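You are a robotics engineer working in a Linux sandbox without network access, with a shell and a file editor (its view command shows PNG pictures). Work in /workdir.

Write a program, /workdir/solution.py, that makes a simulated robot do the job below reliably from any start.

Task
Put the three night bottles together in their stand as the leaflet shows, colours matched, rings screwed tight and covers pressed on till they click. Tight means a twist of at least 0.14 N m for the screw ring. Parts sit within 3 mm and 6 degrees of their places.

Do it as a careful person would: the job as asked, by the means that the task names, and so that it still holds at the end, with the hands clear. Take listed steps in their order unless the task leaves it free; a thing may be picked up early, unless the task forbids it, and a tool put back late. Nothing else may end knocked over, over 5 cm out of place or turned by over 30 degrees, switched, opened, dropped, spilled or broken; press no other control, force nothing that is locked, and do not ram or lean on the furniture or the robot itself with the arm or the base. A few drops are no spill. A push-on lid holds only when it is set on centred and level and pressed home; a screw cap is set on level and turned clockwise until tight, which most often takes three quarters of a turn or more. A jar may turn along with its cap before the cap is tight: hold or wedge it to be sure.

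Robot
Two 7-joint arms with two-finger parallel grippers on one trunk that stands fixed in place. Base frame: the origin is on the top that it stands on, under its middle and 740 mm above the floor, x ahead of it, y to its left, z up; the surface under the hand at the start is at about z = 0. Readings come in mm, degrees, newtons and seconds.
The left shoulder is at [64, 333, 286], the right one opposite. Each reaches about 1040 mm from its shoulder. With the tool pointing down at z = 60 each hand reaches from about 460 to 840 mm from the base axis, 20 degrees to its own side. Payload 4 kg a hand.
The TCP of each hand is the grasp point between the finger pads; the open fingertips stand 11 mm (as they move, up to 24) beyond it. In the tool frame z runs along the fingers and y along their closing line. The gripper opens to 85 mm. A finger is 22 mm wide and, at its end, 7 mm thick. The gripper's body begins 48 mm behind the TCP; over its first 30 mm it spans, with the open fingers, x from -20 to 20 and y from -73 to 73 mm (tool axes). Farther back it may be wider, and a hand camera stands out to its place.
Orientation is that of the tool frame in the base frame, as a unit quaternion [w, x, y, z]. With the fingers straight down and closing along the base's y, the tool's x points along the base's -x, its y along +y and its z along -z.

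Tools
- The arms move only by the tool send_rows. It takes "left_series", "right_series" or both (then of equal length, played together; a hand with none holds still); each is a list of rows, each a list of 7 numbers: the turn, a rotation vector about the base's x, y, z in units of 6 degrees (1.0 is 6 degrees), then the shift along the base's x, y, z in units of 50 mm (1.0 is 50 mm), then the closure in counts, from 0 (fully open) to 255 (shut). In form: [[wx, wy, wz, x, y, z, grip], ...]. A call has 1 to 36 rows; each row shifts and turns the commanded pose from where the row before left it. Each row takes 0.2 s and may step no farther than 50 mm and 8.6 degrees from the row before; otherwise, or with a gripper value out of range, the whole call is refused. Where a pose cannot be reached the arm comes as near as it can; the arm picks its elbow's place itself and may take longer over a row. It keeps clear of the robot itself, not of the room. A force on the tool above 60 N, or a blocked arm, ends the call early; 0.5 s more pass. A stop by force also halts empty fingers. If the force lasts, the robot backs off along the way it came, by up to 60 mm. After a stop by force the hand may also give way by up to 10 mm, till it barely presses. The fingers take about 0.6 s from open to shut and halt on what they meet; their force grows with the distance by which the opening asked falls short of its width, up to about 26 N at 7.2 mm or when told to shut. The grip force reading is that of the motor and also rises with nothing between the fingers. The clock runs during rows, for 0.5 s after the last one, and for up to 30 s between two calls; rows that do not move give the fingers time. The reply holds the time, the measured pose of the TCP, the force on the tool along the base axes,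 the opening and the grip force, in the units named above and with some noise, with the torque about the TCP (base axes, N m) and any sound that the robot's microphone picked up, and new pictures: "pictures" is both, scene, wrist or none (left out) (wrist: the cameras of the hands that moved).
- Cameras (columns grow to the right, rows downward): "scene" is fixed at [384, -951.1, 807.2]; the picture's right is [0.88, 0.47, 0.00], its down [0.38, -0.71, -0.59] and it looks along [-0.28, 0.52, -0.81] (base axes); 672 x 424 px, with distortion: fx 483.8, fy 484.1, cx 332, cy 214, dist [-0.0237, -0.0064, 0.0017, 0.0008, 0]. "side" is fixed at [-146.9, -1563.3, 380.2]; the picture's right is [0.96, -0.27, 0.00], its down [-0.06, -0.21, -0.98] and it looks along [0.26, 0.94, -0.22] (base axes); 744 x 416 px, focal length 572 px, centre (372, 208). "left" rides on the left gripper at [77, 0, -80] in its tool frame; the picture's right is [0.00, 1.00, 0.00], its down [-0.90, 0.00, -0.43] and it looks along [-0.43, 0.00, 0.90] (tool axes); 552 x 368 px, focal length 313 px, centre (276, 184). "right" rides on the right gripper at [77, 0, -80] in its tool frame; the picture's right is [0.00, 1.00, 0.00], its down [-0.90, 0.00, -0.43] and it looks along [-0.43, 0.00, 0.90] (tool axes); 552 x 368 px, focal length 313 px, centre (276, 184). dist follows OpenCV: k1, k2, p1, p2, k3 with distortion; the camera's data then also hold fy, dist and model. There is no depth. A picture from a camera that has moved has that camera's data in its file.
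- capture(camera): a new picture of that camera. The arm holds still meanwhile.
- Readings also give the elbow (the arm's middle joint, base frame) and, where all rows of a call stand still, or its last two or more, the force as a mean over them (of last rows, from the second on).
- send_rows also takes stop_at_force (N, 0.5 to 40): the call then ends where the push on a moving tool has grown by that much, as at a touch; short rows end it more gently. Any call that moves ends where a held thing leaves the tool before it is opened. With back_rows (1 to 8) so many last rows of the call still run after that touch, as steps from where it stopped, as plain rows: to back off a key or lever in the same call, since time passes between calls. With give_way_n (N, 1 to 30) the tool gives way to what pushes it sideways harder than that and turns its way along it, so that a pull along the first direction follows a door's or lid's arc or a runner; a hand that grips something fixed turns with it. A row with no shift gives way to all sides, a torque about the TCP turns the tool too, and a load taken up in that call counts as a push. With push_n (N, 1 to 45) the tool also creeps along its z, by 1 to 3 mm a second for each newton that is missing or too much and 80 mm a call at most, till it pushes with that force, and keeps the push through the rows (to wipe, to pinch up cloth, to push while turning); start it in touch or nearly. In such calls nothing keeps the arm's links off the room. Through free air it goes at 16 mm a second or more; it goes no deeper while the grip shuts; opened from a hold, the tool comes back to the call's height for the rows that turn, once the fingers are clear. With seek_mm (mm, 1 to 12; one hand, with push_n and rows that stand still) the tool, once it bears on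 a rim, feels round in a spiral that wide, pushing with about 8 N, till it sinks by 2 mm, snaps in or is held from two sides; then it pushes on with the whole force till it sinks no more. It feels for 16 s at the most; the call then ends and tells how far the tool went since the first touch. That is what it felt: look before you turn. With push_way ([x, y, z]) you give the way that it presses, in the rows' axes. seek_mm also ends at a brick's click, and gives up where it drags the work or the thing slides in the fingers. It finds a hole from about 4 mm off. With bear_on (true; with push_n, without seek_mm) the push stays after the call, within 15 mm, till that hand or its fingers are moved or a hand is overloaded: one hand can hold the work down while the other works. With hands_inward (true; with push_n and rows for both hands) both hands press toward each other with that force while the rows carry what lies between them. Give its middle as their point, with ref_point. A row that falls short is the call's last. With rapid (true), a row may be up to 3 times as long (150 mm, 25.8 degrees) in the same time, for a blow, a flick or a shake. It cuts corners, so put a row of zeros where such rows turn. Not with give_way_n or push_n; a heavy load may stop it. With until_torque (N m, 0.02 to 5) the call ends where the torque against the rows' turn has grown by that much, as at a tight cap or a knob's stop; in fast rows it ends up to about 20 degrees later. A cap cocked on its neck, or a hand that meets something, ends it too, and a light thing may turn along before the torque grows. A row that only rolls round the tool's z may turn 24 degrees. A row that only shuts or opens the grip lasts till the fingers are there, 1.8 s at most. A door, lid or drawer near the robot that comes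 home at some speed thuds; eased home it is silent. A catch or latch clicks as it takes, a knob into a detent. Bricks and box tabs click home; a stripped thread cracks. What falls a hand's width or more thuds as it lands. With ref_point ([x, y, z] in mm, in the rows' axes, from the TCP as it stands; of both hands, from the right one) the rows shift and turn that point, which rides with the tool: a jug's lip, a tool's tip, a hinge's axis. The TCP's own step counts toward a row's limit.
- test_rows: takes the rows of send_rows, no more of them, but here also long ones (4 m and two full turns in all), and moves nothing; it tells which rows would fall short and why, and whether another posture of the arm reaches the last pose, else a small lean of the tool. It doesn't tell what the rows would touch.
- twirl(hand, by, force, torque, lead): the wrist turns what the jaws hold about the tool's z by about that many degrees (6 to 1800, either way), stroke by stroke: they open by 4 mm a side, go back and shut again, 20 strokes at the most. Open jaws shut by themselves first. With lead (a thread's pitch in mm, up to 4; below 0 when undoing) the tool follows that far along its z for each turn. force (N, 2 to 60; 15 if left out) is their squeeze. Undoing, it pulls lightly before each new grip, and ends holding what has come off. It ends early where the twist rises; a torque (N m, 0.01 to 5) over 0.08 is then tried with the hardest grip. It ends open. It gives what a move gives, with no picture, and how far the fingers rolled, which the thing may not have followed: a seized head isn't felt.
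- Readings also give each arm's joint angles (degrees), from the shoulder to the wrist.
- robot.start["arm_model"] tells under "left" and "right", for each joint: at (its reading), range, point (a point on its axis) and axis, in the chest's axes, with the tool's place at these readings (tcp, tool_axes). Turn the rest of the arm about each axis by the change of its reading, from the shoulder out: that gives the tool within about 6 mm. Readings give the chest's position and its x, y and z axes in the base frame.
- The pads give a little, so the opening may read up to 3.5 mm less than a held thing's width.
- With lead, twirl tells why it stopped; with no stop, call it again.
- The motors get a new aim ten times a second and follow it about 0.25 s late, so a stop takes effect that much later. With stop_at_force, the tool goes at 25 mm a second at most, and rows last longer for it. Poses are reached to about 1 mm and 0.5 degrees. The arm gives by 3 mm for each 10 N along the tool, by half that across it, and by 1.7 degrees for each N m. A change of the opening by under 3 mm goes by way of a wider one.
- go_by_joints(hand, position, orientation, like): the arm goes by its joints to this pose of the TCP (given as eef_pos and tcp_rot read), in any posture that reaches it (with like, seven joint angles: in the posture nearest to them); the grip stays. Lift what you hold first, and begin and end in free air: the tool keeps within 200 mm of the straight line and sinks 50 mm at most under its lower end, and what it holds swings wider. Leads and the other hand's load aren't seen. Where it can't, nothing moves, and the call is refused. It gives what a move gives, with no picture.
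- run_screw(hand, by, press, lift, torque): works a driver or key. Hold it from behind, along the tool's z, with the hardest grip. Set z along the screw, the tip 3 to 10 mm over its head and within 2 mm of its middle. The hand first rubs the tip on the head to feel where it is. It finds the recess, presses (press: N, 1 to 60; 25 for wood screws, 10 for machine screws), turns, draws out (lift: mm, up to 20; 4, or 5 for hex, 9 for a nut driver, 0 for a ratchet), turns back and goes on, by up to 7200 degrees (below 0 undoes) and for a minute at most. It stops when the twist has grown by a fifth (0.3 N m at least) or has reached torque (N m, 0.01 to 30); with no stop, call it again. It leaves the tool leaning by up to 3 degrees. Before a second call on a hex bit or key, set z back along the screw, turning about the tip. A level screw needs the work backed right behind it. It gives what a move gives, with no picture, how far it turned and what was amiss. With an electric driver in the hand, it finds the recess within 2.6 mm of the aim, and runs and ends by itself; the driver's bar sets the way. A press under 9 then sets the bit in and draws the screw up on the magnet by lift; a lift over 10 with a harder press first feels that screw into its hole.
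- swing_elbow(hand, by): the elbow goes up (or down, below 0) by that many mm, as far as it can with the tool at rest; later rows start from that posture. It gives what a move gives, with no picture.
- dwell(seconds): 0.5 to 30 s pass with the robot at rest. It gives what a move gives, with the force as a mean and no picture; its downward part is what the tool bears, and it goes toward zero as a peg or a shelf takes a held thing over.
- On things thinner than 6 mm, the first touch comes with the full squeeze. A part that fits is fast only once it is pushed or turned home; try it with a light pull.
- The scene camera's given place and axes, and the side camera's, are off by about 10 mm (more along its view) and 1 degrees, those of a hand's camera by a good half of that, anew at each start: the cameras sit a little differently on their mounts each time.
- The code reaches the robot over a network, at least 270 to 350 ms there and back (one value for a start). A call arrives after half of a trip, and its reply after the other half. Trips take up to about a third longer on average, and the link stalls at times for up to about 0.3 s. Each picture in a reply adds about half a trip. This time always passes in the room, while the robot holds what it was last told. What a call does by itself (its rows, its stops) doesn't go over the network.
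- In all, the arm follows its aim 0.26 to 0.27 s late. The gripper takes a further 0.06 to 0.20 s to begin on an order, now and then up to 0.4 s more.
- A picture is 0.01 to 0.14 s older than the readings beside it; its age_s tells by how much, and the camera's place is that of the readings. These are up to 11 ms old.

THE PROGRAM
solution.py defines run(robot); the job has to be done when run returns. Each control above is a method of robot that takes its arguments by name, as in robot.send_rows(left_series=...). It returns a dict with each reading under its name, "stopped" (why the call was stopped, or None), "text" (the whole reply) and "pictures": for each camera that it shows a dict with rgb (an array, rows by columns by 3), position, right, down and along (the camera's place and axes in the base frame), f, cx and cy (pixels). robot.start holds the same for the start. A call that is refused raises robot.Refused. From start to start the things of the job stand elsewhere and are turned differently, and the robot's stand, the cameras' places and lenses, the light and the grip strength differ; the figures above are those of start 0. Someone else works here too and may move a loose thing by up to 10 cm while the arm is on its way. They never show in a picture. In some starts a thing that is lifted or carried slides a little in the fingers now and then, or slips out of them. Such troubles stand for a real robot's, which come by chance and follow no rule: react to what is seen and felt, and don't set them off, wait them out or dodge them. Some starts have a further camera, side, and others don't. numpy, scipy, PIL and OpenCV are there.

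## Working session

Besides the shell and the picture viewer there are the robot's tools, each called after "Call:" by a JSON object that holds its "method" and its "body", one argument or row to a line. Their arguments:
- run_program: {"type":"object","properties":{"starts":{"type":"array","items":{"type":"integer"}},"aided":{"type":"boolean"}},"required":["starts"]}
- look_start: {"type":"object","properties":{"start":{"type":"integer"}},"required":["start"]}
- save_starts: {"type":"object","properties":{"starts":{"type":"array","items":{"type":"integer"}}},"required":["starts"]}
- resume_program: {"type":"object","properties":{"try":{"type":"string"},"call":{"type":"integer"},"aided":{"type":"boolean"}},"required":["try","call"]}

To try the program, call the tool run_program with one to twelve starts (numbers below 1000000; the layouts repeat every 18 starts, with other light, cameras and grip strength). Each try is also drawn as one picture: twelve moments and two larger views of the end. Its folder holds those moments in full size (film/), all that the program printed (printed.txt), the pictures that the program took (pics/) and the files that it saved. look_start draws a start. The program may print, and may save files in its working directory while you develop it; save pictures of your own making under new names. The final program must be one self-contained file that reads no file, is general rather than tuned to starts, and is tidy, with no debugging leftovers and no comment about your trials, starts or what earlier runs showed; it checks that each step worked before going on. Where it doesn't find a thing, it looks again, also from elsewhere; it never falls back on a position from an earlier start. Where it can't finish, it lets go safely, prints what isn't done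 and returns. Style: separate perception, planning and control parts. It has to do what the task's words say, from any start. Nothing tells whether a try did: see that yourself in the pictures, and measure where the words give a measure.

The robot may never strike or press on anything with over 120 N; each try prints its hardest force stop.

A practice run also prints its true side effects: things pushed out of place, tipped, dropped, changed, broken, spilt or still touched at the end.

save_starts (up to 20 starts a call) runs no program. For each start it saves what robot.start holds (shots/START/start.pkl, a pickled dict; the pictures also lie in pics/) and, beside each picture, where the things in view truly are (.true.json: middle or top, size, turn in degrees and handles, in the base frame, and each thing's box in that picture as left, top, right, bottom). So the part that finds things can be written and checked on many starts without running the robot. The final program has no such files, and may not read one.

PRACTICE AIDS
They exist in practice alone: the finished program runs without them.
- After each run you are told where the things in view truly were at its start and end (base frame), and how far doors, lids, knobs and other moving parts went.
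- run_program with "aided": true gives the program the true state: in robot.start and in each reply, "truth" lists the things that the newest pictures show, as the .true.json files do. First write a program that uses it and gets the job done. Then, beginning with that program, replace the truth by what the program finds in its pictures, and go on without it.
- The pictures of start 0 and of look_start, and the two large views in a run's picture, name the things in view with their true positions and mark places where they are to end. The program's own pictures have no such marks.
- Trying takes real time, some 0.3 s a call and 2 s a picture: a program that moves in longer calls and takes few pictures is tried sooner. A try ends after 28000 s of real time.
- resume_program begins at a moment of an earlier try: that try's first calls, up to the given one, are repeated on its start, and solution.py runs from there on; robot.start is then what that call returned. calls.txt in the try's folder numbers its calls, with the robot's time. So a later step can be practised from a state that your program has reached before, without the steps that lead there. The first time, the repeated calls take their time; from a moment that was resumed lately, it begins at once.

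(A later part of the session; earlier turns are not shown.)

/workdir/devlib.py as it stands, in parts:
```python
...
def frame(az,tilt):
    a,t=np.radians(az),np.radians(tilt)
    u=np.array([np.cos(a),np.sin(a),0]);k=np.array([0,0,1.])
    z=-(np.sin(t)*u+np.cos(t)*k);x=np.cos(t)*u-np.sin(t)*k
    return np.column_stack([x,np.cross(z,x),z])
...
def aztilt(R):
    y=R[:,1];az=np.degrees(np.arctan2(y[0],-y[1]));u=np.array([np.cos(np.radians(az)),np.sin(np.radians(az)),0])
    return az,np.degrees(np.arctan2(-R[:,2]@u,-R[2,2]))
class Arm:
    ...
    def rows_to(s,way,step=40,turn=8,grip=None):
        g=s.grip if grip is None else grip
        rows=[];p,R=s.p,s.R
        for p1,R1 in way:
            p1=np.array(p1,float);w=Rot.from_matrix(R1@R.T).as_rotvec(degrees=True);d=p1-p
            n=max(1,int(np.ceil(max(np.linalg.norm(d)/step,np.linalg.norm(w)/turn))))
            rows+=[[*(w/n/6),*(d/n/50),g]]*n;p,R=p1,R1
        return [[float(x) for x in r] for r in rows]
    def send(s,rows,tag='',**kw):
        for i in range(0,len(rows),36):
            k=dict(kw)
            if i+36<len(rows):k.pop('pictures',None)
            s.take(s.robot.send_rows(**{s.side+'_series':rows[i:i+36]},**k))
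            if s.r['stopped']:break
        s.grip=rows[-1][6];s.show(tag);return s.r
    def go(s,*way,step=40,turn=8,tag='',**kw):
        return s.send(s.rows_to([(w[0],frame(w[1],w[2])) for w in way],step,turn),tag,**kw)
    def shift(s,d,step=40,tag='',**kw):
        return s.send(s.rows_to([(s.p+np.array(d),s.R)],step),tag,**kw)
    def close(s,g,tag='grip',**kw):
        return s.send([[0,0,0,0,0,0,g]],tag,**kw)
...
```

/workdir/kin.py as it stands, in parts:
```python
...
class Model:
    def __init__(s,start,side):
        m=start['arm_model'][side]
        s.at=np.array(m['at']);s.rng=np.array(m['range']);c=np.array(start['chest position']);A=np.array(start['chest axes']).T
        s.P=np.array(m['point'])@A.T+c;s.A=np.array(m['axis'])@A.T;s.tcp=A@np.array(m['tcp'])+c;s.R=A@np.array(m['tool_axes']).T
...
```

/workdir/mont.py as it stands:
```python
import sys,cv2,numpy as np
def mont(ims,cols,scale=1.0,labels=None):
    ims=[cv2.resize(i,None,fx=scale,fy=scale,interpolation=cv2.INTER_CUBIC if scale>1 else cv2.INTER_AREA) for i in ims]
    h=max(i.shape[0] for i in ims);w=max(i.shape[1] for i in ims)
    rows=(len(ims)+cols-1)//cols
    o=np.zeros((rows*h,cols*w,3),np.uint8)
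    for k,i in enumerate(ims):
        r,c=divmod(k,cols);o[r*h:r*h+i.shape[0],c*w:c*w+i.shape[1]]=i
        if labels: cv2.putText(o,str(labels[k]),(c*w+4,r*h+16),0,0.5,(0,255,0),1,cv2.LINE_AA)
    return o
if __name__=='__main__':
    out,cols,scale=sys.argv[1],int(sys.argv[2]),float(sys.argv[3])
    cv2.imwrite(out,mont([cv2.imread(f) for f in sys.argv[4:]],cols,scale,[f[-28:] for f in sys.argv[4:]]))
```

View /workdir/view/a.png

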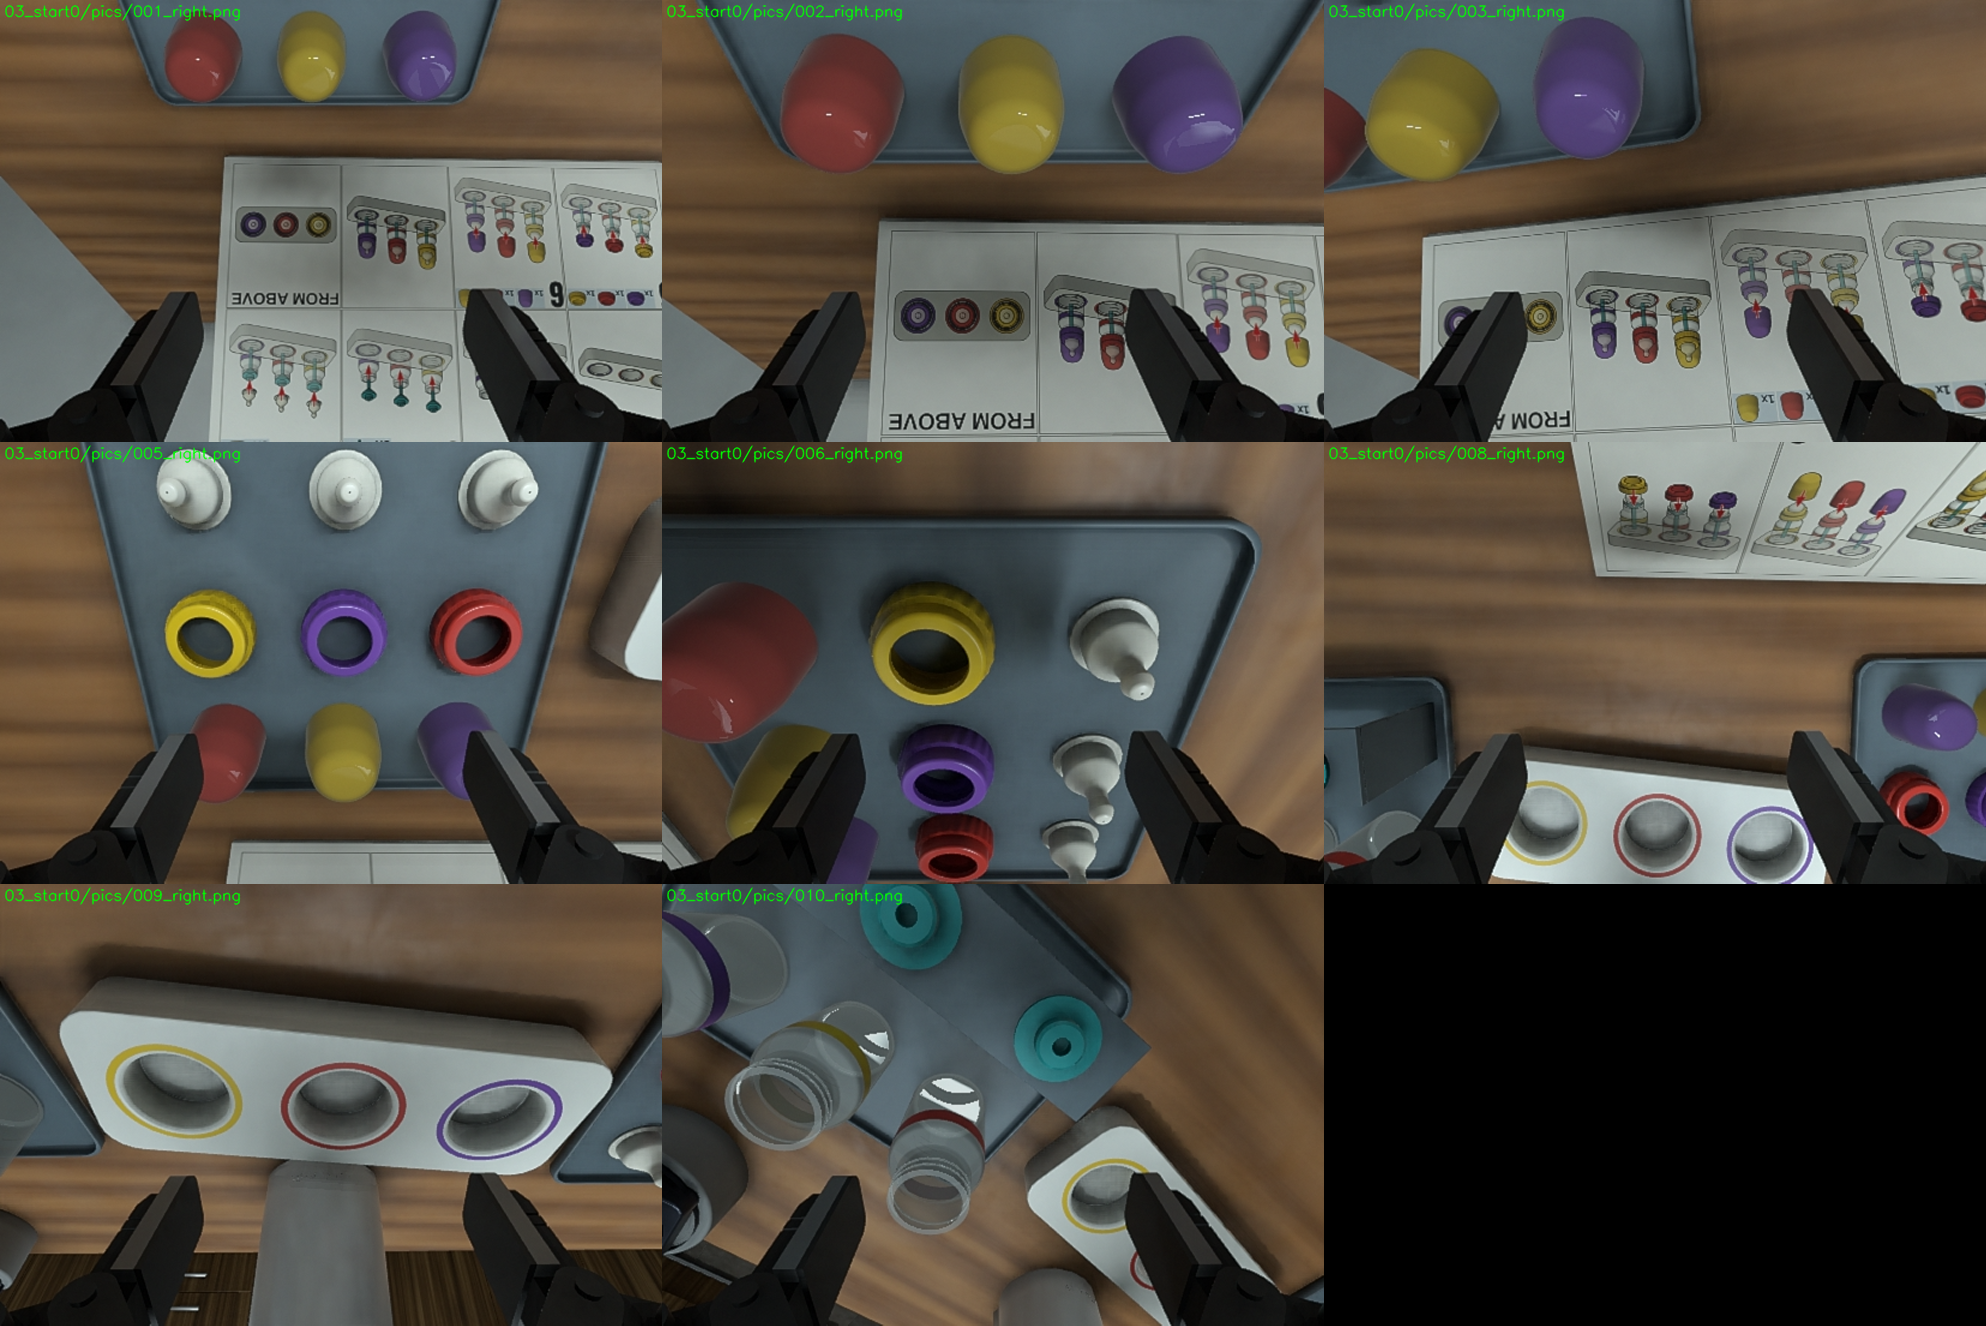

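```bash
cd /workdir; cat > solution.py <<'E'
import sys,os,pickle
sys.path.insert(0,'/workdir')
from devlib import *
def run(robot):
    R=Arm(robot,'right');L=Arm(robot,'left')
    print(robot.start['truth'][:2], [m for m in dir(robot) if not m.startswith('_')])
    R.go(((170,-600,250),-90,0),((260,-450,220),-45,10),((230,-340,200),0,20),tag='stand')
    for i in range(3): R.shift((0,0,0),tag='still')
    R.send([[0,0,0,0,0,0,0]]*10,'long still')
    for d in [(1,0,0),(1,0,0),(1,0,0),(-1,0,0),(-1,0,0),(0,1,0),(0,1,0),(0,-1,0),(0,-1,0),(0,0,-1),(0,0,-1),(0,0,1),(0,0,-30),(0,0,0),(0,0,30),(0,0,0)]:
        R.shift(d,tag=str(d))
    for az in(-60,-45,-30,0,30,45,60):
      for t in (20,25,30):
        r=robot.test_rows(right_series=R.rows_to([((171,-330,200),frame(az,t)),((171,-330,100),frame(az,t))],400,80))
        print(az,t,r['text'])
    print(r.keys())
    for g in (0,50,100,150,200,255):
        R.close(g,pictures='wrist')
    R.close(0)
    R.go(((200,-200,200),60,20),((215,-150,130),60,0),pictures='wrist')
    R.go(((240,-200,110),0,30),pictures='wrist')
    R.go(((240,-200,110),-30,30),pictures='wrist')
    L.go(((330,0,200),90,20),((262,90,130),90,40),pictures='wrist')
    L.go(((200,130,110),90,50),pictures='wrist')
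    L.go(((300,100,100),50,50),pictures='wrist')
    R.go(((240,-200,200),0,20),((250,-450,200),-45,10),((160,-720,150),-90,20),((160,-760,50),-90,50),pictures='wrist')
    R.go(((235,-760,50),-90,50),pictures='wrist')
    for c in('side','scene'):robot.capture(camera=c)
E
```

```text
(no output)
```

Call:
{"method": "run_program", "body": {
  "starts": [0],
  "aided": true
}}

```text
start 0: the program ran to its end; ended at 70 s after 59 calls; force stops 0; side effects: baby top pile was pushed out of place; baby top is still touched; picture: runs/004_start0/film.png
truly, at the start (base frame, mm): bottle stand middle [185.0, -344.0, 16.0], turned -98.0 degrees; night bottle middle [170.0, -54.0, 57.0], turned -90.0 degrees; vent tube middle [261.0, 23.0, 55.0], turned -90.0 degrees; silicone teat middle [122.0, -556.0, 23.0], turned -90.0 degrees; night bottle middle [170.0, -130.0, 57.0], turned -90.0 degrees; vent tube middle [262.0, -53.0, 55.0], turned -90.0 degrees; silicone teat middle [122.0, -632.0, 23.0], turned -90.0 degrees; night bottle middle [169.0, 22.0, 57.0], turned -90.0 degrees; vent tube middle [262.0, -129.0, 55.0], turned -90.0 degrees; silicone teat middle [121.0, -708.0, 23.0], turned -90.0 degrees; screw ring middle [196.0, -708.0, 14.0], turned 90.0 degrees; teat cover middle [272.0, -632.0, 28.0], turned 90.0 degrees; screw ring middle [197.0, -556.0, 14.0], turned 90.0 degrees; teat cover middle [271.0, -708.0, 28.0], turned 90.0 degrees; screw ring middle [197.0, -632.0, 14.0], turned 90.0 degrees; teat cover middle [272.0, -556.0, 28.0], turned 90.0 degrees
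truly, at the end (base frame, mm): bottle stand middle [185.0, -344.0, 16.0], turned -98.0 degrees; night bottle middle [170.0, -54.0, 57.0], turned -90.0 degrees; vent tube middle [261.0, 23.0, 55.0], turned -90.0 degrees; silicone teat middle [122.0, -556.0, 23.0], turned -90.0 degrees; night bottle middle [170.0, -130.0, 57.0], turned -90.0 degrees; vent tube middle [262.0, -53.0, 55.0], turned -90.0 degrees; silicone teat middle [122.0, -632.0, 23.0], turned -90.0 degrees; night bottle middle [169.0, 22.0, 57.0], turned -90.0 degrees; vent tube middle [262.0, -129.0, 55.0], turned -90.0 degrees; silicone teat middle [121.0, -708.0, 23.0], turned -90.0 degrees; screw ring middle [196.0, -708.0, 14.0], turned 90.0 degrees; teat cover middle [272.0, -632.0, 28.0], turned 90.0 degrees; screw ring middle [197.0, -556.0, 14.0], turned 90.0 degrees; teat cover middle [271.0, -708.0, 28.0], turned 90.0 degrees; screw ring middle [197.0, -632.0, 14.0], turned 90.0 degrees; teat cover middle [272.0, -556.0, 28.0], turned 90.0 degrees
290.0]
[52.4] right  p=[ 239.9 -200.6  111.1] azt=[-29.69  30.04] q=[-17.2  31.6 -36.  127.6  -4.7  47.3 -43.8] F=[-0.6 -0.3 -0.9] T=[ 0.    0.   -0.03] w=84.7 gf=0.1 stop=None
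      right joints allow a turn about the tool's z of: [190.0, -320.0]
[57.1] left  p=[268.4  83.8 135.2] azt=[90.   38.41] q=[-37.   56.  -86.2 145.   89.7  23.9 153.8] F=[-0.2 -0.1  0.1] T=[-0.03  0.02 -0.02] w=85.2 gf=0.2 stop=None
      left hand out of reach, approached as far as the arm can: row 16 (row 16: joint 4 at its end (1 is at the shoulder); short by 13.0 mm and 2.0 degrees) | left joints allow a turn about the tool's z of: [20.0, -360.0]
[58.2] left  p=[267.4  85.  135.3] azt=[89.89 38.31] q=[-37.1  55.9 -86.3 145.1  89.5  23.9 154. ] F=[-0.2 -0.2 -0.1] T=[0.02 0.02 0.01] w=85.2 gf=0.1 stop=None
      left hand out of reach, approached as far as the arm can: row 1 (row 1: joint 4 at its end (1 is at the shoulder); short by 27.0 mm and 4.0 degrees) | left joints allow a turn about the tool's z of: [20.0, -360.0]
[61.4] left  p=[288.2  94.3 124.5] azt=[72.83 43.53] q=[ -10.2  122.9 -151.9  133.7   78.   112.1  176.4] F=[-1.2 -0.7 -0.2] T=[ 0.01 -0.03 -0.02] w=85.2 gf=0.0 stop=stopped in row 3 (left hand): the arm was blocked (upper arm on something outside); the commanded pose is now the measured one
      left hand out of reach, approached as far as the arm can: row 3 (row 3: joint 2, 6, 7 at its end (1 is at the shoulder); short by 3.0 mm and 2.0 degrees) | left joints allow a turn about the tool's z of: [0.0, -360.0] | the left upper arm leant on something, up to 45 N | hardest press of base, trunk or arm so far: 42 N | stops so far: 1 | stopped in row 3 (left hand): the arm was blocked (upper arm on something outside); the commanded pose is now the measured one
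[67.0] right  p=[ 158.8 -760.5   49.5] azt=[-90.25  50.12] q=[-81.3  73.4   1.2  46.7  -7.7 109.6  -7.2] F=[-1.6  0.  -0.7] T=[0.01 0.01 0.06] w=84.8 gf=0.1 stop=None
      right joints allow a turn about the tool's z of: [180.0, -210.0] | the left upper arm leant on something, up to 14 N | hardest press of base, trunk or arm so far: 42 N | stops so far: 1
[68.4] right  p=[ 234.7 -758.3   50.1] azt=[-89.61  50.12] q=[-75.2  75.8   0.   40.8 -11.7 112.2 -14. ] F=[ 0.1 -0.8  0. ] T=[0.   0.02 0.  ] w=84.7 gf=0.1 stop=None
      right joints allow a turn about the tool's z of: [170.0, -210.0] | the left upper arm leant on something, up to 12 N | hardest press of base, trunk or arm so far: 42 N | stops so far: 1
```

```bash
cd /workdir; grep -v "joints allow" runs/004_start0/printed.txt | cut -c1-260 | head -70; python3 mont.py view/a.png 4 0.9 $(ls runs/004_start0/pics/*.png | grep -v 000_ | grep -v -e scene -e side)
```

```text
[{'name': 'bottle stand', 'centre': [185.0, -344.0, 16.0], 'size': [270.0, 96.0, 32.0], 'yaw': -98.0, 'tilt': 0, 'foot_top_z': [0.0, 32.0]}, {'name': 'night bottle', 'centre': [170.0, -54.0, 57.0], 'size': [52.0, 52.0, 105.0], 'yaw': -90.0, 'tilt': 0, 'foot_to
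[5.5] right stand p=[ 228.2 -340.6  201.1] azt=[ 0.02 19.92] q=[-30.1   7.5 -30.4 126.    3.9  67.5  -2.9] F=[ 0.1 -0.9  0.2] T=[ 0.03  0.   -0.01] w=85.3 gf=0.0 stop=None
[6.6] right still p=[ 228.2 -340.6  201. ] azt=[ 0.   19.92] q=[-30.1   7.5 -30.3 126.    3.9  67.5  -2.8] F=[ 0.2  0.4 -0.2] T=[-0.02  0.04  0.  ] w=85.3 gf=0.2 stop=None
[7.6] right still p=[ 228.2 -340.6  201. ] azt=[ 0.   19.92] q=[-30.1   7.5 -30.3 126.    3.9  67.5  -2.8] F=[-0.8 -0.9  0.4] T=[0.05 0.   0.02] w=85.3 gf=0.1 stop=None
[8.7] right still p=[ 228.2 -340.6  201. ] azt=[ 0.   19.92] q=[-30.1   7.5 -30.3 126.    3.9  67.5  -2.8] F=[-0.1  0.2  0.1] T=[-0.05  0.03  0.01] w=85.3 gf=0.1 stop=None
[11.5] right long still p=[ 228.2 -340.6  201. ] azt=[ 0.   19.92] q=[-30.1   7.5 -30.3 126.    3.9  67.5  -2.8] F=[-0.2 -0.6 -0.5] T=[ 0.04 -0.02  0.01] w=85.3 gf=0.1 stop=None
[12.5] right (1, 0, 0) p=[ 229.8 -340.3  200. ] azt=[-0.11 19.92] q=[-29.9   7.8 -30.3 125.9   4.   67.3  -3.1] F=[-0.1  0.8  0.7] T=[ 0.02 -0.01 -0.02] w=85.3 gf=0.0 stop=None
[13.6] right (1, 0, 0) p=[ 231.  -340.7  199.9] azt=[ 0.   19.92] q=[-29.9   8.  -30.3 125.7   4.1  67.4  -3.2] F=[ 0.1  0.7 -0.5] T=[0.03 0.   0.01] w=85.3 gf=0.1 stop=None
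[14.6] right (1, 0, 0) p=[ 232.  -340.1  199.7] azt=[ 0.   19.92] q=[-29.7   8.1 -30.4 125.6   4.1  67.4  -3.3] F=[-0.1  0.8  0.8] T=[ 0.03 -0.02  0.  ] w=85.3 gf=0.1 stop=None
[15.6] right (-1, 0, 0) p=[ 230.9 -340.8  200.9] azt=[-0.11 19.81] q=[-29.9   7.9 -30.3 125.6   4.   67.5  -3.1] F=[-0.2 -0.7 -0.2] T=[ 0.    0.01 -0.01] w=85.3 gf=0.0 stop=None
[16.7] right (-1, 0, 0) p=[ 230.9 -340.8  200.8] azt=[ 0.   19.92] q=[-29.9   7.9 -30.3 125.6   4.   67.5  -3.1] F=[0.7 0.7 0.5] T=[-0.02  0.   -0.02] w=85.3 gf=0.2 stop=None
[17.7] right (0, 1, 0) p=[ 230.3 -339.6  200.3] azt=[ 0.   19.92] q=[-29.7   7.9 -30.4 125.7   3.9  67.4  -3.3] F=[-0.8  0.6 -0.3] T=[ 0.   -0.01  0.03] w=85.3 gf=0.0 stop=None
[18.8] right (0, 1, 0) p=[ 230.  -338.4  200.3] azt=[ 0.   19.92] q=[-29.6   7.8 -30.4 125.8   3.8  67.4  -3.4] F=[ 0.6  0.1 -0.6] T=[0.02 0.03 0.01] w=85.3 gf=0.0 stop=None
[19.8] right (0, -1, 0) p=[ 229.7 -340.1  199.4] azt=[ 0.   19.92] q=[-29.8   7.9 -30.3 126.    4.   67.2  -3.2] F=[-1.1  0.   1.4] T=[ 0.01  0.   -0.01] w=85.3 gf=0.1 stop=None
[20.9] right (0, -1, 0) p=[ 229.8 -340.9  200.3] azt=[ 0.02 19.81] q=[-29.9   7.8 -30.2 125.8   4.   67.4  -3. ] F=[ 0.1 -0.2 -0.4] T=[ 0.01 -0.01 -0.03] w=85.3 gf=0.1 stop=None
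[21.9] right (0, 0, -1) p=[ 229.9 -340.8  199.3] azt=[ 0.   19.92] q=[-29.9   8.  -30.2 125.9   4.1  67.2  -3.1] F=[-0.5  0.4  1. ] T=[0.   0.01 0.01] w=85.3 gf=0.1 stop=None
[22.9] right (0, 0, -1) p=[ 230.1 -340.9  198.1] azt=[ 0.   19.92] q=[-29.8   8.1 -30.2 126.    4.1  66.9  -3.2] F=[0.3 0.9 0. ] T=[-0.01  0.03  0.03] w=85.3 gf=0.0 stop=None
[23.9] right (0, 0, 1) p=[ 229.7 -340.7  199.8] azt=[-0.11 19.92] q=[-29.9   7.8 -30.2 125.9   4.   67.2  -3. ] F=[ 0.2 -0.1 -0.8] T=[-0.03  0.   -0.01] w=85.3 gf=0.0 stop=None
[25.0] right (0, 0, -30) p=[ 231.5 -339.7  168.4] azt=[ 0.   20.15] q=[-27.9  12.6 -29.8 128.8   6.2  60.5  -6.5] F=[ 0.1 -0.6 -0.5] T=[0.02 0.   0.01] w=85.3 gf=0.0 stop=None
[26.0] right (0, 0, 0) p=[ 231.7 -339.6  168.8] azt=[ 0.   19.92] q=[-28.   12.4 -29.8 128.9   6.2  60.4  -6.4] F=[-0.2  0.4 -0.7] T=[ 0.    0.02 -0.02] w=85.3 gf=0.1 stop=None
[27.0] right (0, 0, 30) p=[ 232.3 -339.   198.3] azt=[ 0.02 19.7 ] q=[-29.1   8.2 -29.9 125.8   4.   66.9  -3.5] F=[0.  1.3 0.6] T=[ 0.01 -0.01 -0.01] w=85.3 gf=0.0 stop=None
[28.1] right (0, 0, 0) p=[ 232.4 -338.9  198.2] azt=[ 0.   19.92] q=[-29.1   8.4 -29.9 125.7   4.1  67.   -3.6] F=[-0.3 -0.1 -0.6] T=[-0.02  0.01  0.01] w=85.3 gf=0.1 stop=None
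-60 20 right hand would fall short: row 2 (row 2: joint 4 at its end (1 is at the shoulder); short by 45.0 mm and 0.0 degrees; no clear posture reaches the last pose from here; it does with the tool turned by [-7.0, 12.0, 5.0] degrees about the base axes)
-60 25 right hand would fall short: row 2 (row 2: joint 4 at its end (1 is at the shoulder); short by 22.0 mm and 0.0 degrees; no clear posture reaches the last pose from here; it does with the tool turned by [-7.0, 12.0, 6.0] degrees about the base axes)
-60 30 every row is in reach
-45 20 right hand would fall short: row 2 (row 2: joint 4 at its end (1 is at the shoulder); short by 22.0 mm and 0.0 degrees; no clear posture reaches the last pose from here; it does with the tool turned by [-10.0, 10.0, 5.0] degrees about the base axes)
-45 25 every row is in reach
-45 30 every row is in reach
-30 20 every row is in reach
-30 25 every row is in reach
-30 30 every row is in reach
0 20 every row is in reach
0 25 every row is in reach
0 30 every row is in reach
30 20 every row is in reach
30 25 every row is in reach
30 30 every row is in reach
45 20 right hand would fall short: row 2 (row 2: joint 4 at its end (1 is at the shoulder); short by 22.0 mm and 0.0 degrees; no clear posture reaches the last pose from here; it does with the tool turned by [10.0, 10.0, -5.0] degrees about the base axes)
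45 25 every row is in reach
45 30 every row is in reach
60 20 right hand would fall short: row 2 (row 2: joint 4 at its end (1 is at the shoulder); short by 38.0 mm and 0.0 degrees; no clear posture reaches the last pose from here; it does with the tool turned by [7.0, 12.0, -5.0] degrees about the base axes)
60 25 right hand would fall short: row 2 (row 2: joint 4 at its end (1 is at the shoulder); short by 10.0 mm and 0.0 degrees; no clear posture reaches the last pose from here; it does with the tool turned by [7.0, 12.0, -6.0] degrees about the base axes)
60 30 every row is in reach
dict_keys(['stopped', 'text', 'every row is in reach', 'truth', 'pictures'])
[35.5] right grip p=[ 232.4 -338.9  198.2] azt=[ 0.   19.92] q=[-29.1   8.3 -29.9 125.7   4.1  67.   -3.6] F=[0.3 0.2 0.1] T=[0.03 0.   0.01] w=85.3 gf=0.0 stop=None
[36.9] right grip p=[ 232.4 -338.9  198.2] azt=[ 0.   19.92] q=[-29.1   8.3 -29.9 125.7   4.1  67.   -3.6] F=[-1.  -0.8 -0.2] T=[ 0.02 -0.02  0.  ] w=67.8 gf=0.0 stop=None
[38.3] right grip p=[ 232.4 -338.9  198.2] azt=[ 0.   19.92] q=[-29.1   8.3 -29.9 125.7   4.1  67.   -3.6] F=[ 0.7 -0.2  0.4] T=[0.03 0.01 0.  ] w=52.0 gf=0.0 stop=None
[39.7] right grip p=[ 232.4 -338.9  198.2] azt=[ 0.   19.92] q=[-29.1   8.3 -29.9 125.7   4.1  67.   -3.6] F=[-0.8  1.   0. ] T=[-0.02  0.03 -0.01] w=35.3 gf=0.0 stop=None
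[41.3] right grip p=[ 232.4 -338.9  198.2] azt=[ 0.   19.92] q=[-29.1   8.3 -29.9 125.7   4.1  67.   -3.6] F=[-0.4  0.3 -0.4] T=[0.01 0.01 0.02] w=18.0 gf=0.0 stop=None
[42.9] right grip p=[ 232.4 -338.9  198.2] azt=[ 0.   19.92] q=[-29.1   8.3 -29.9 125.7   4.1  67.   -3.6] F=[0.3 0.  0.1] T=[-0.01  0.01  0.01] w=0.2 gf=19.7 stop=None
[44.6] right grip p=[ 232.4 -338.9  198.1] azt=[ 0.   19.92] q=[-29.1   8.4 -29.9 125.7   4.1  67.   -3.6] F=[-0.6 -0.1 -0.3] T=[ 0.04 -0.04  0.  ] w=84.7 gf=0.1 stop=None
[47.8] right  p=[ 213.1 -151.   131. ] azt=[60.1   0.21] q=[ -0.1  17.2 -59.1 136.5  25.   37.4 -18.2] F=[-0.8  0.3  0.2] T=[-0.03  0.    0.02] w=84.7 gf=0.0 stop=None
[50.6] right  p=[ 240.  -198.9  109.3] azt=[-0.45 29.91] q=[ -6.4  35.7 -37.9 120.7   6.9  56.5 -36.4] F=[-0.8 -0.9 -0.1] T=[ 0.01 -0.01  0.  ] w=84.7 gf=0.1 stop=None
[52.4] right  p=[ 239.9 -200.6  111.1] azt=[-29.69  30.04] q=[-17.2  31.6 -36.  127.6  -4.7  47.3 -43.8] F=[-0.6 -0.3 -0.9] T=[ 0.    0.   -0.03] w=84.7 gf=0.1 stop=None
[57.1] left  p=[268.4  83.8 135.2] azt=[90.   38.41] q=[-37.   56.  -86.2 145.   89.7  23.9 153.8] F=[-0.2 -0.1  0.1] T=[-0.03  0.02 -0.02] w=85.2 gf=0.2 stop=None
[58.2] left  p=[267.4  85.  135.3] azt=[89.89 38.31] q=[-37.1  55.9 -86.3 145.1  89.5  23.9 154. ] F=[-0.2 -0.2 -0.1] T=[0.02 0.02 0.01] w=85.2 gf=0.1 stop=None
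[61.4] left  p=[288.2  94.3 124.5] azt=[72.83 43.53] q=[ -10.2  122.9 -151.9  133.7   78.   112.1  176.4] F=[-1.2 -0.7 -0.2] T=[ 0.01 -0.03 -0.02] w=85.2 gf=0.0 stop=stopped in row 3 (left hand): the arm was blocked (upper arm on something outside); the comman
[67.0] right  p=[ 158.8 -760.5   49.5] azt=[-90.25  50.12] q=[-81.3  73.4   1.2  46.7  -7.7 109.6  -7.2] F=[-1.6  0.  -0.7] T=[0.01 0.01 0.06] w=84.8 gf=0.1 stop=None
[68.4] right  p=[ 234.7 -758.3   50.1] azt=[-89.61  50.12] q=[-75.2  75.8   0.   40.8 -11.7 112.2 -14. ] F=[ 0.1 -0.8  0. ] T=[0.   0.02 0.  ] w=84.7 gf=0.1 stop=None
```

View /workdir/view/a.png

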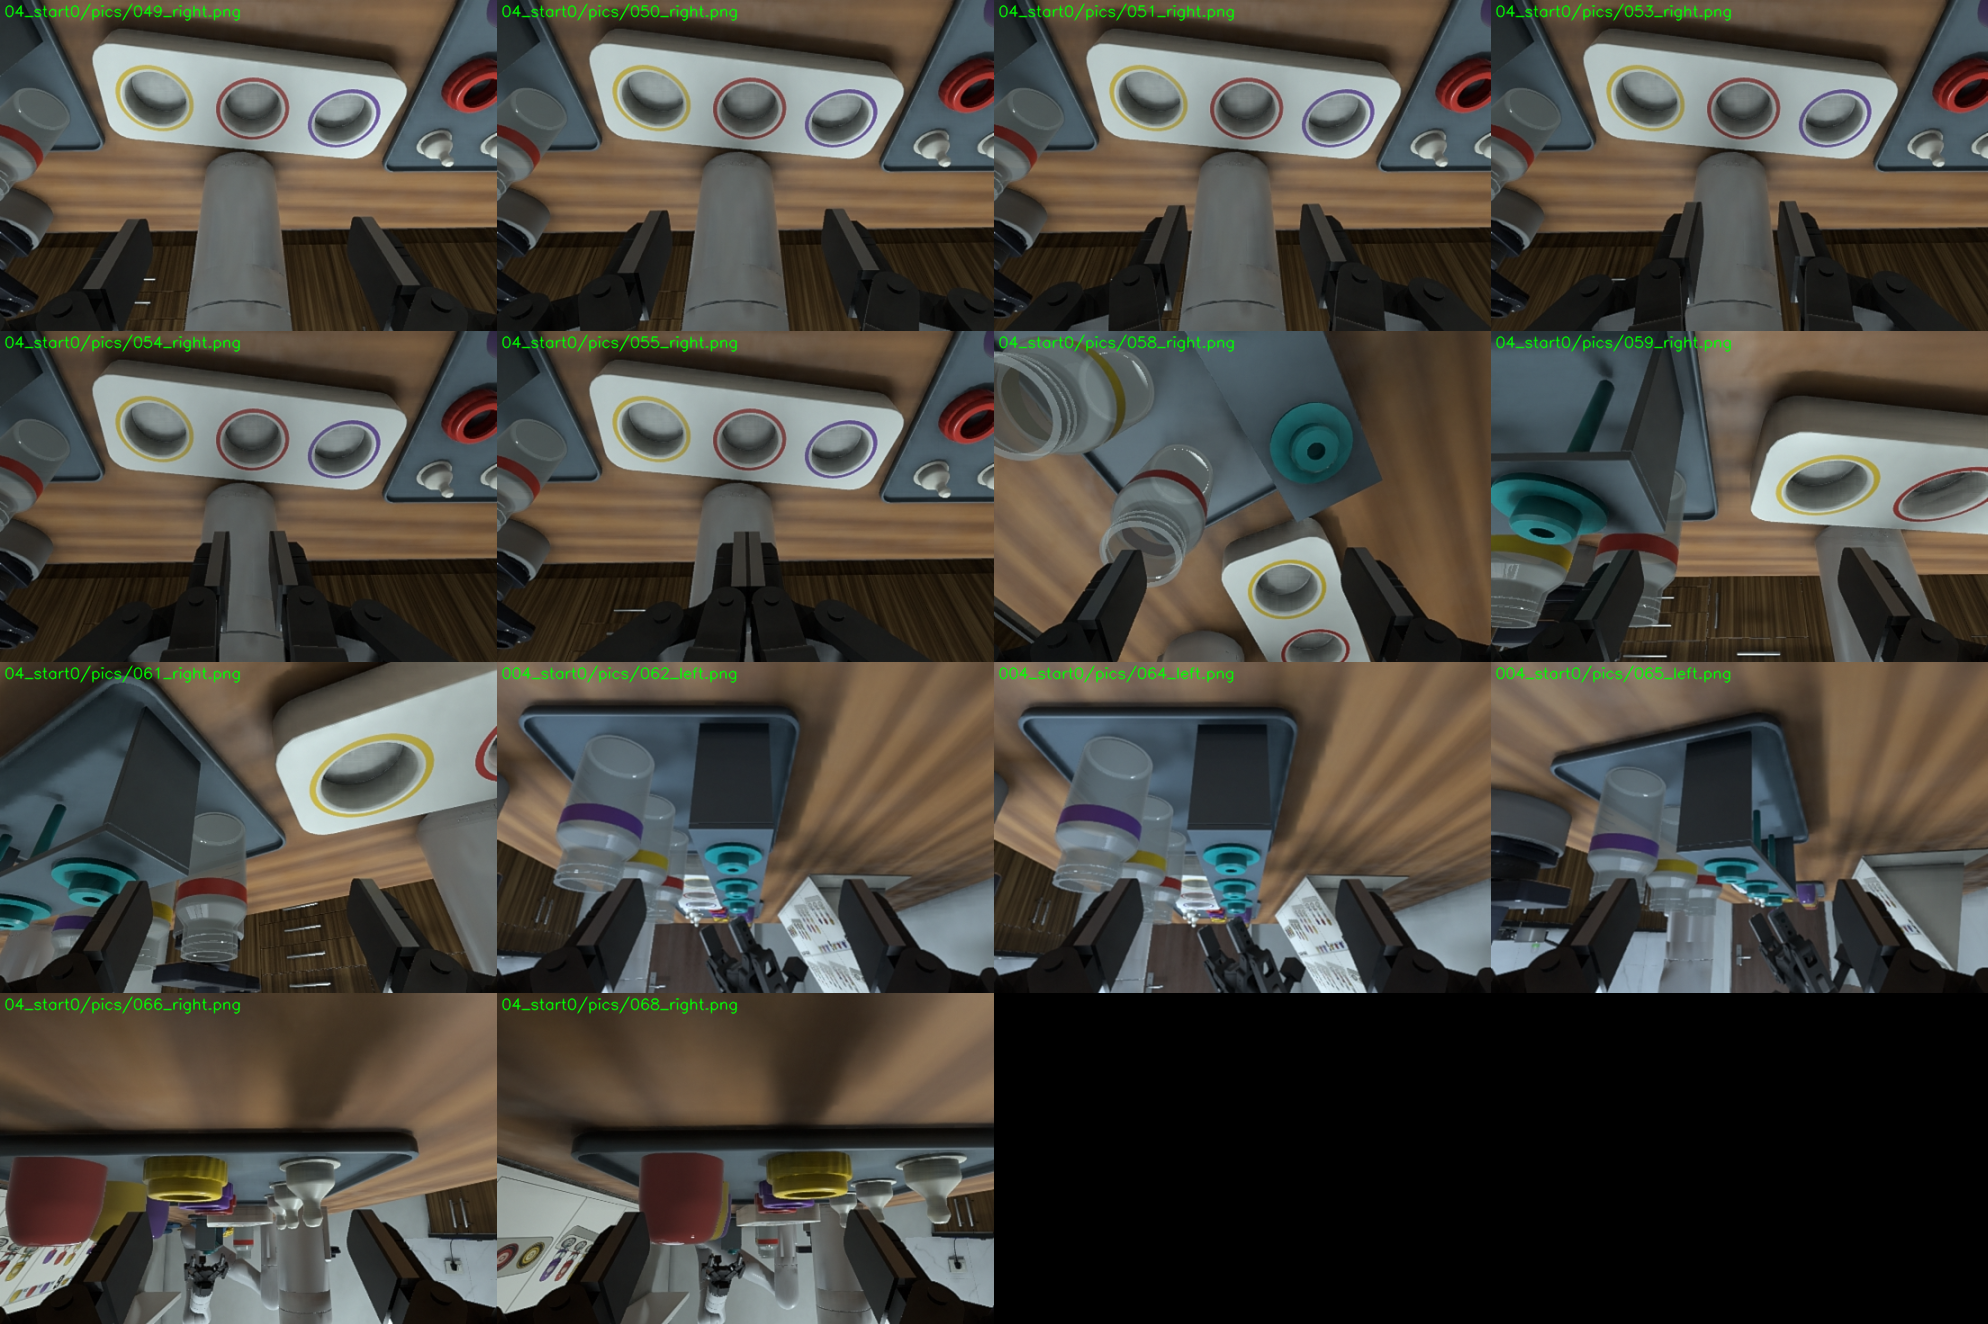

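```bash
cd /workdir; cat > geo.py <<'E'
import json,cv2,numpy as np
from scipy.spatial.transform import Rotation as Rot
def load(path):
    c=json.load(open(path.replace('.png','.json')));c['rgb']=cv2.imread(path)[...,::-1].copy();return c
def camRT(c,corr=None):
    R=np.array([c['right'],c['down'],c['along']],float);U,_,V=np.linalg.svd(R);R=U@V;p=np.array(c['position'],float)
    if corr is not None:
        p=p+R.T@corr[:3];R=Rot.from_rotvec(np.radians(corr[3:6])).as_matrix()@R
    return R,p
def proj(c,X,corr=None):
    R,p=camRT(c,corr);Y=(np.asarray(X)-p)@R.T
    return Y[...,:2]/Y[...,2:]*c['f']+[c['cx'],c['cy']]
def unproj(c,uv,z,corr=None):
    R,p=camRT(c,corr);uv=np.asarray(uv,float);d=np.concatenate([(uv-[c['cx'],c['cy']])/c['f'],np.ones(uv.shape[:-1]+(1,))],-1)@R
    return p+d*((z-p[2])/d[...,2:])
def rectify(c,centre,half=40,zr=(-5,60),s=10,corr=None):
    R,p=camRT(c,corr);u=np.array(centre[:2])-p[:2];u/=np.linalg.norm(u);t=np.array([u[1],-u[0],0])
    a,z=np.meshgrid(np.arange(-half,half,1/s),np.arange(zr[1],zr[0],-1/s))
    X=np.array([centre[0],centre[1],0])+a[...,None]*t+z[...,None]*np.array([0,0,1])
    uv=proj(c,X,corr).astype(np.float32)-0.5
    im=cv2.remap(c['rgb'][...,::-1],uv[...,0],uv[...,1],cv2.INTER_CUBIC)
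    im=np.clip((im/255.)**0.7*300,0,255).astype(np.uint8)
    for k in range(int(zr[0]//10+1)*10,zr[1],10):
        y=int((zr[1]-k)*s);cv2.line(im,(0,y),(25,y),(0,255,0));cv2.putText(im,str(k),(28,y+4),0,.45,(0,255,0))
    for k in range(-half+10,half,10): cv2.line(im,(int((k+half)*s),0),(int((k+half)*s),15),(0,255,0))
    return im
E
python3 -c "
from geo import *
from mont import mont
d='runs/004_start0/pics/'
a=load(d+'066_right.png');b=load(d+'068_right.png')
print(a['position'],b['position'])
ims=[rectify(a,(121,-708),30),rectify(a,(196,-708),30),rectify(b,(271,-708),30)]
ims+=[rectify(load(d+'061_right.png'),(170,-130),40,(-5,120),6),rectify(load(d+'062_left.png'),(169,22),40,(-5,120),6),rectify(load(d+'059_right.png'),(262,-129),30,(50,115),10)]
cv2.imwrite('view/a.png',mont(ims,3))
"
```

```text
[158.2, -871.8, 41.3] [235.2, -869.7, 41.8]
```

View /workdir/view/a.png

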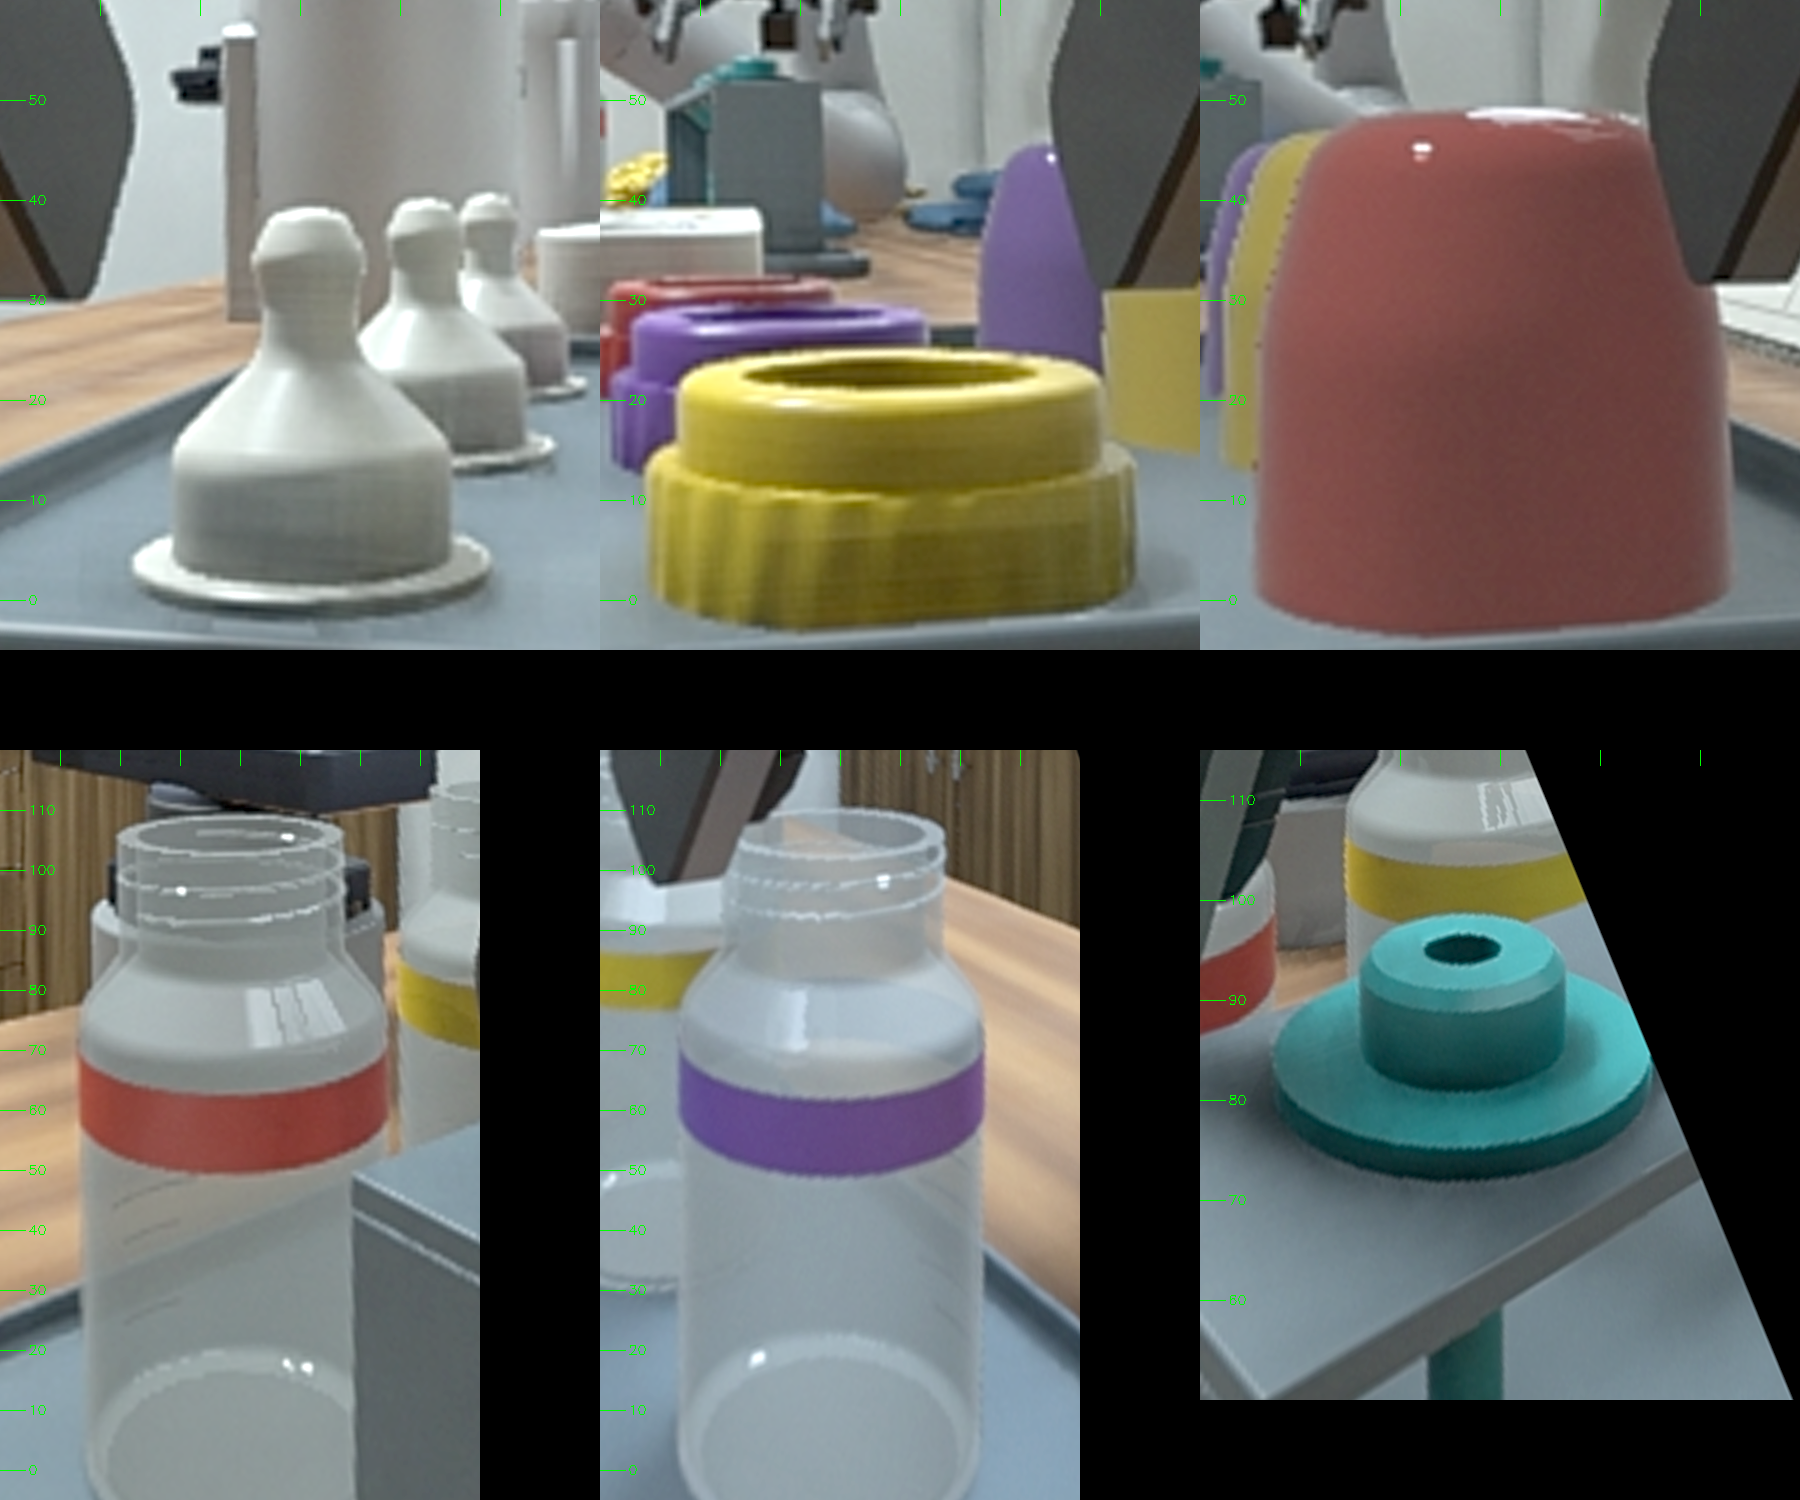

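```bash
cd /workdir; cat >> devlib.py <<'E'

def tipL(w): return np.interp(w,[0,18,35,52,68,85],[24,23.5,22,19.3,15.4,11])
def counts(w): return float(np.clip((85.3-w)/85.3*253,0,255))
def uvec(az): return np.array([np.cos(np.radians(az)),np.sin(np.radians(az)),0])
def tcp_for(axis_xy,zlow,az,tilt,w,inset):
    """TCP such that the low finger corner is at zlow and `inset` mm outboard of the axis"""
    R=frame(az,tilt);corner=np.array([axis_xy[0],axis_xy[1],zlow])+inset*uvec(az)
    return corner-R@[11,0,tipL(w)]
def settle(A,p,R,tol=0.6,n=4):
    for i in range(n):
        if np.linalg.norm(A.p-p)<tol:break
        A.send(A.rows_to([(p,R)]),'settle')
def arc(A,p,az,tilt,base,zsafe=240,**kw):
    p=np.array(p,float);a0,t0=aztilt(A.R);b=np.array(base)
    d0=A.p[:2]-b;d1=p[:2]-b;th0=np.degrees(np.arctan2(d0[1],d0[0]));th1=np.degrees(np.arctan2(d1[1],d1[0]));r0=np.linalg.norm(d0);r1=np.linalg.norm(d1)
    w=lambda a:(a+180)%360-180
    rel0=w(a0-th0);rel1=w(az-th1)
    way=[((A.p[0],A.p[1],max(zsafe,A.p[2])),a0,t0)]
    n=max(1,int(abs(th1-th0)/15)+1)
    for s in np.arange(1,n+1)/n:
        th=th0+s*(th1-th0);r=r0+s*(r1-r0)
        way.append(((*(b+r*uvec(th)[:2]),zsafe),th+rel0+s*(rel1-rel0),t0+s*(tilt-t0)))
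    way.append((p,az,tilt))
    return A.go(*way,**kw)
def truth(r,name=None):
    for t in r.get('truth',[]):
        if name is None or any(n in t['name'] for n in name.split('|')): print('      T',t['name'],t['centre'],t['yaw'],t['tilt'],t['foot_top_z'])
E
cat > solution.py <<'E'
import sys,os,pickle
sys.path.insert(0,'/workdir')
from devlib import *
B=(60,-330)
def azof(p): return np.degrees(np.arctan2(p[1]-B[1],p[0]-B[0]))
def transfer(R,src,zlow,w,inset,dst,dz,tilt=25,lift=260,az0=None,name='',opening=14,force=4,g=255):
    az=azof(src) if az0 is None else az0
    R.grip=counts(w+opening)
    p=tcp_for(src,zlow,az,tilt,w,inset)
    arc(R,p+[0,0,40],az,tilt,B,pictures='wrist',tag='above')
    R.go((p,az,tilt),step=15);settle(R,p,frame(az,tilt))
    R.close(g,pictures='wrist');truth(R.r,name)
    off=R.R.T@(np.array([*src,zlow])-R.p)
    R.shift((0,0,100),step=25,pictures='wrist',tag='lifted');truth(R.r,name)
    az=azof(dst);p=np.array([*dst,zlow+dz])-frame(az,tilt)@off
    arc(R,p+[0,0,90],az,tilt,B,lift,pictures='wrist',tag='over');truth(R.r,name)
    settle(R,p+[0,0,90],frame(az,tilt))
    R.go((p+[0,0,35],az,tilt),step=15,stop_at_force=force);settle(R,p+[0,0,35],frame(az,tilt))
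    R.go((p+[0,0,-6],az,tilt),step=3,stop_at_force=force,pictures='wrist',tag='down');truth(R.r,name);print('   rel',R.p-p)
    R.close(counts(w+opening),pictures='wrist');truth(R.r,name)
    R.shift((0,0,60),pictures='both');truth(R.r,name)
def run(robot):
    R=Arm(robot,'right')
    well=np.array([185,-344.])
    transfer(R,(170,-130),88,37,4,well,0,name='bottle')
    transfer(R,(262,-129),89.5,20,5,well,24,name='vent')
    transfer(R,(122,-556),7.5,28,5,well,108,name='teat',az0=-120)
    transfer(R,(197,-556),6,49,5,well,95,name='ring',az0=-100)
E
```

```text
(no output)
```

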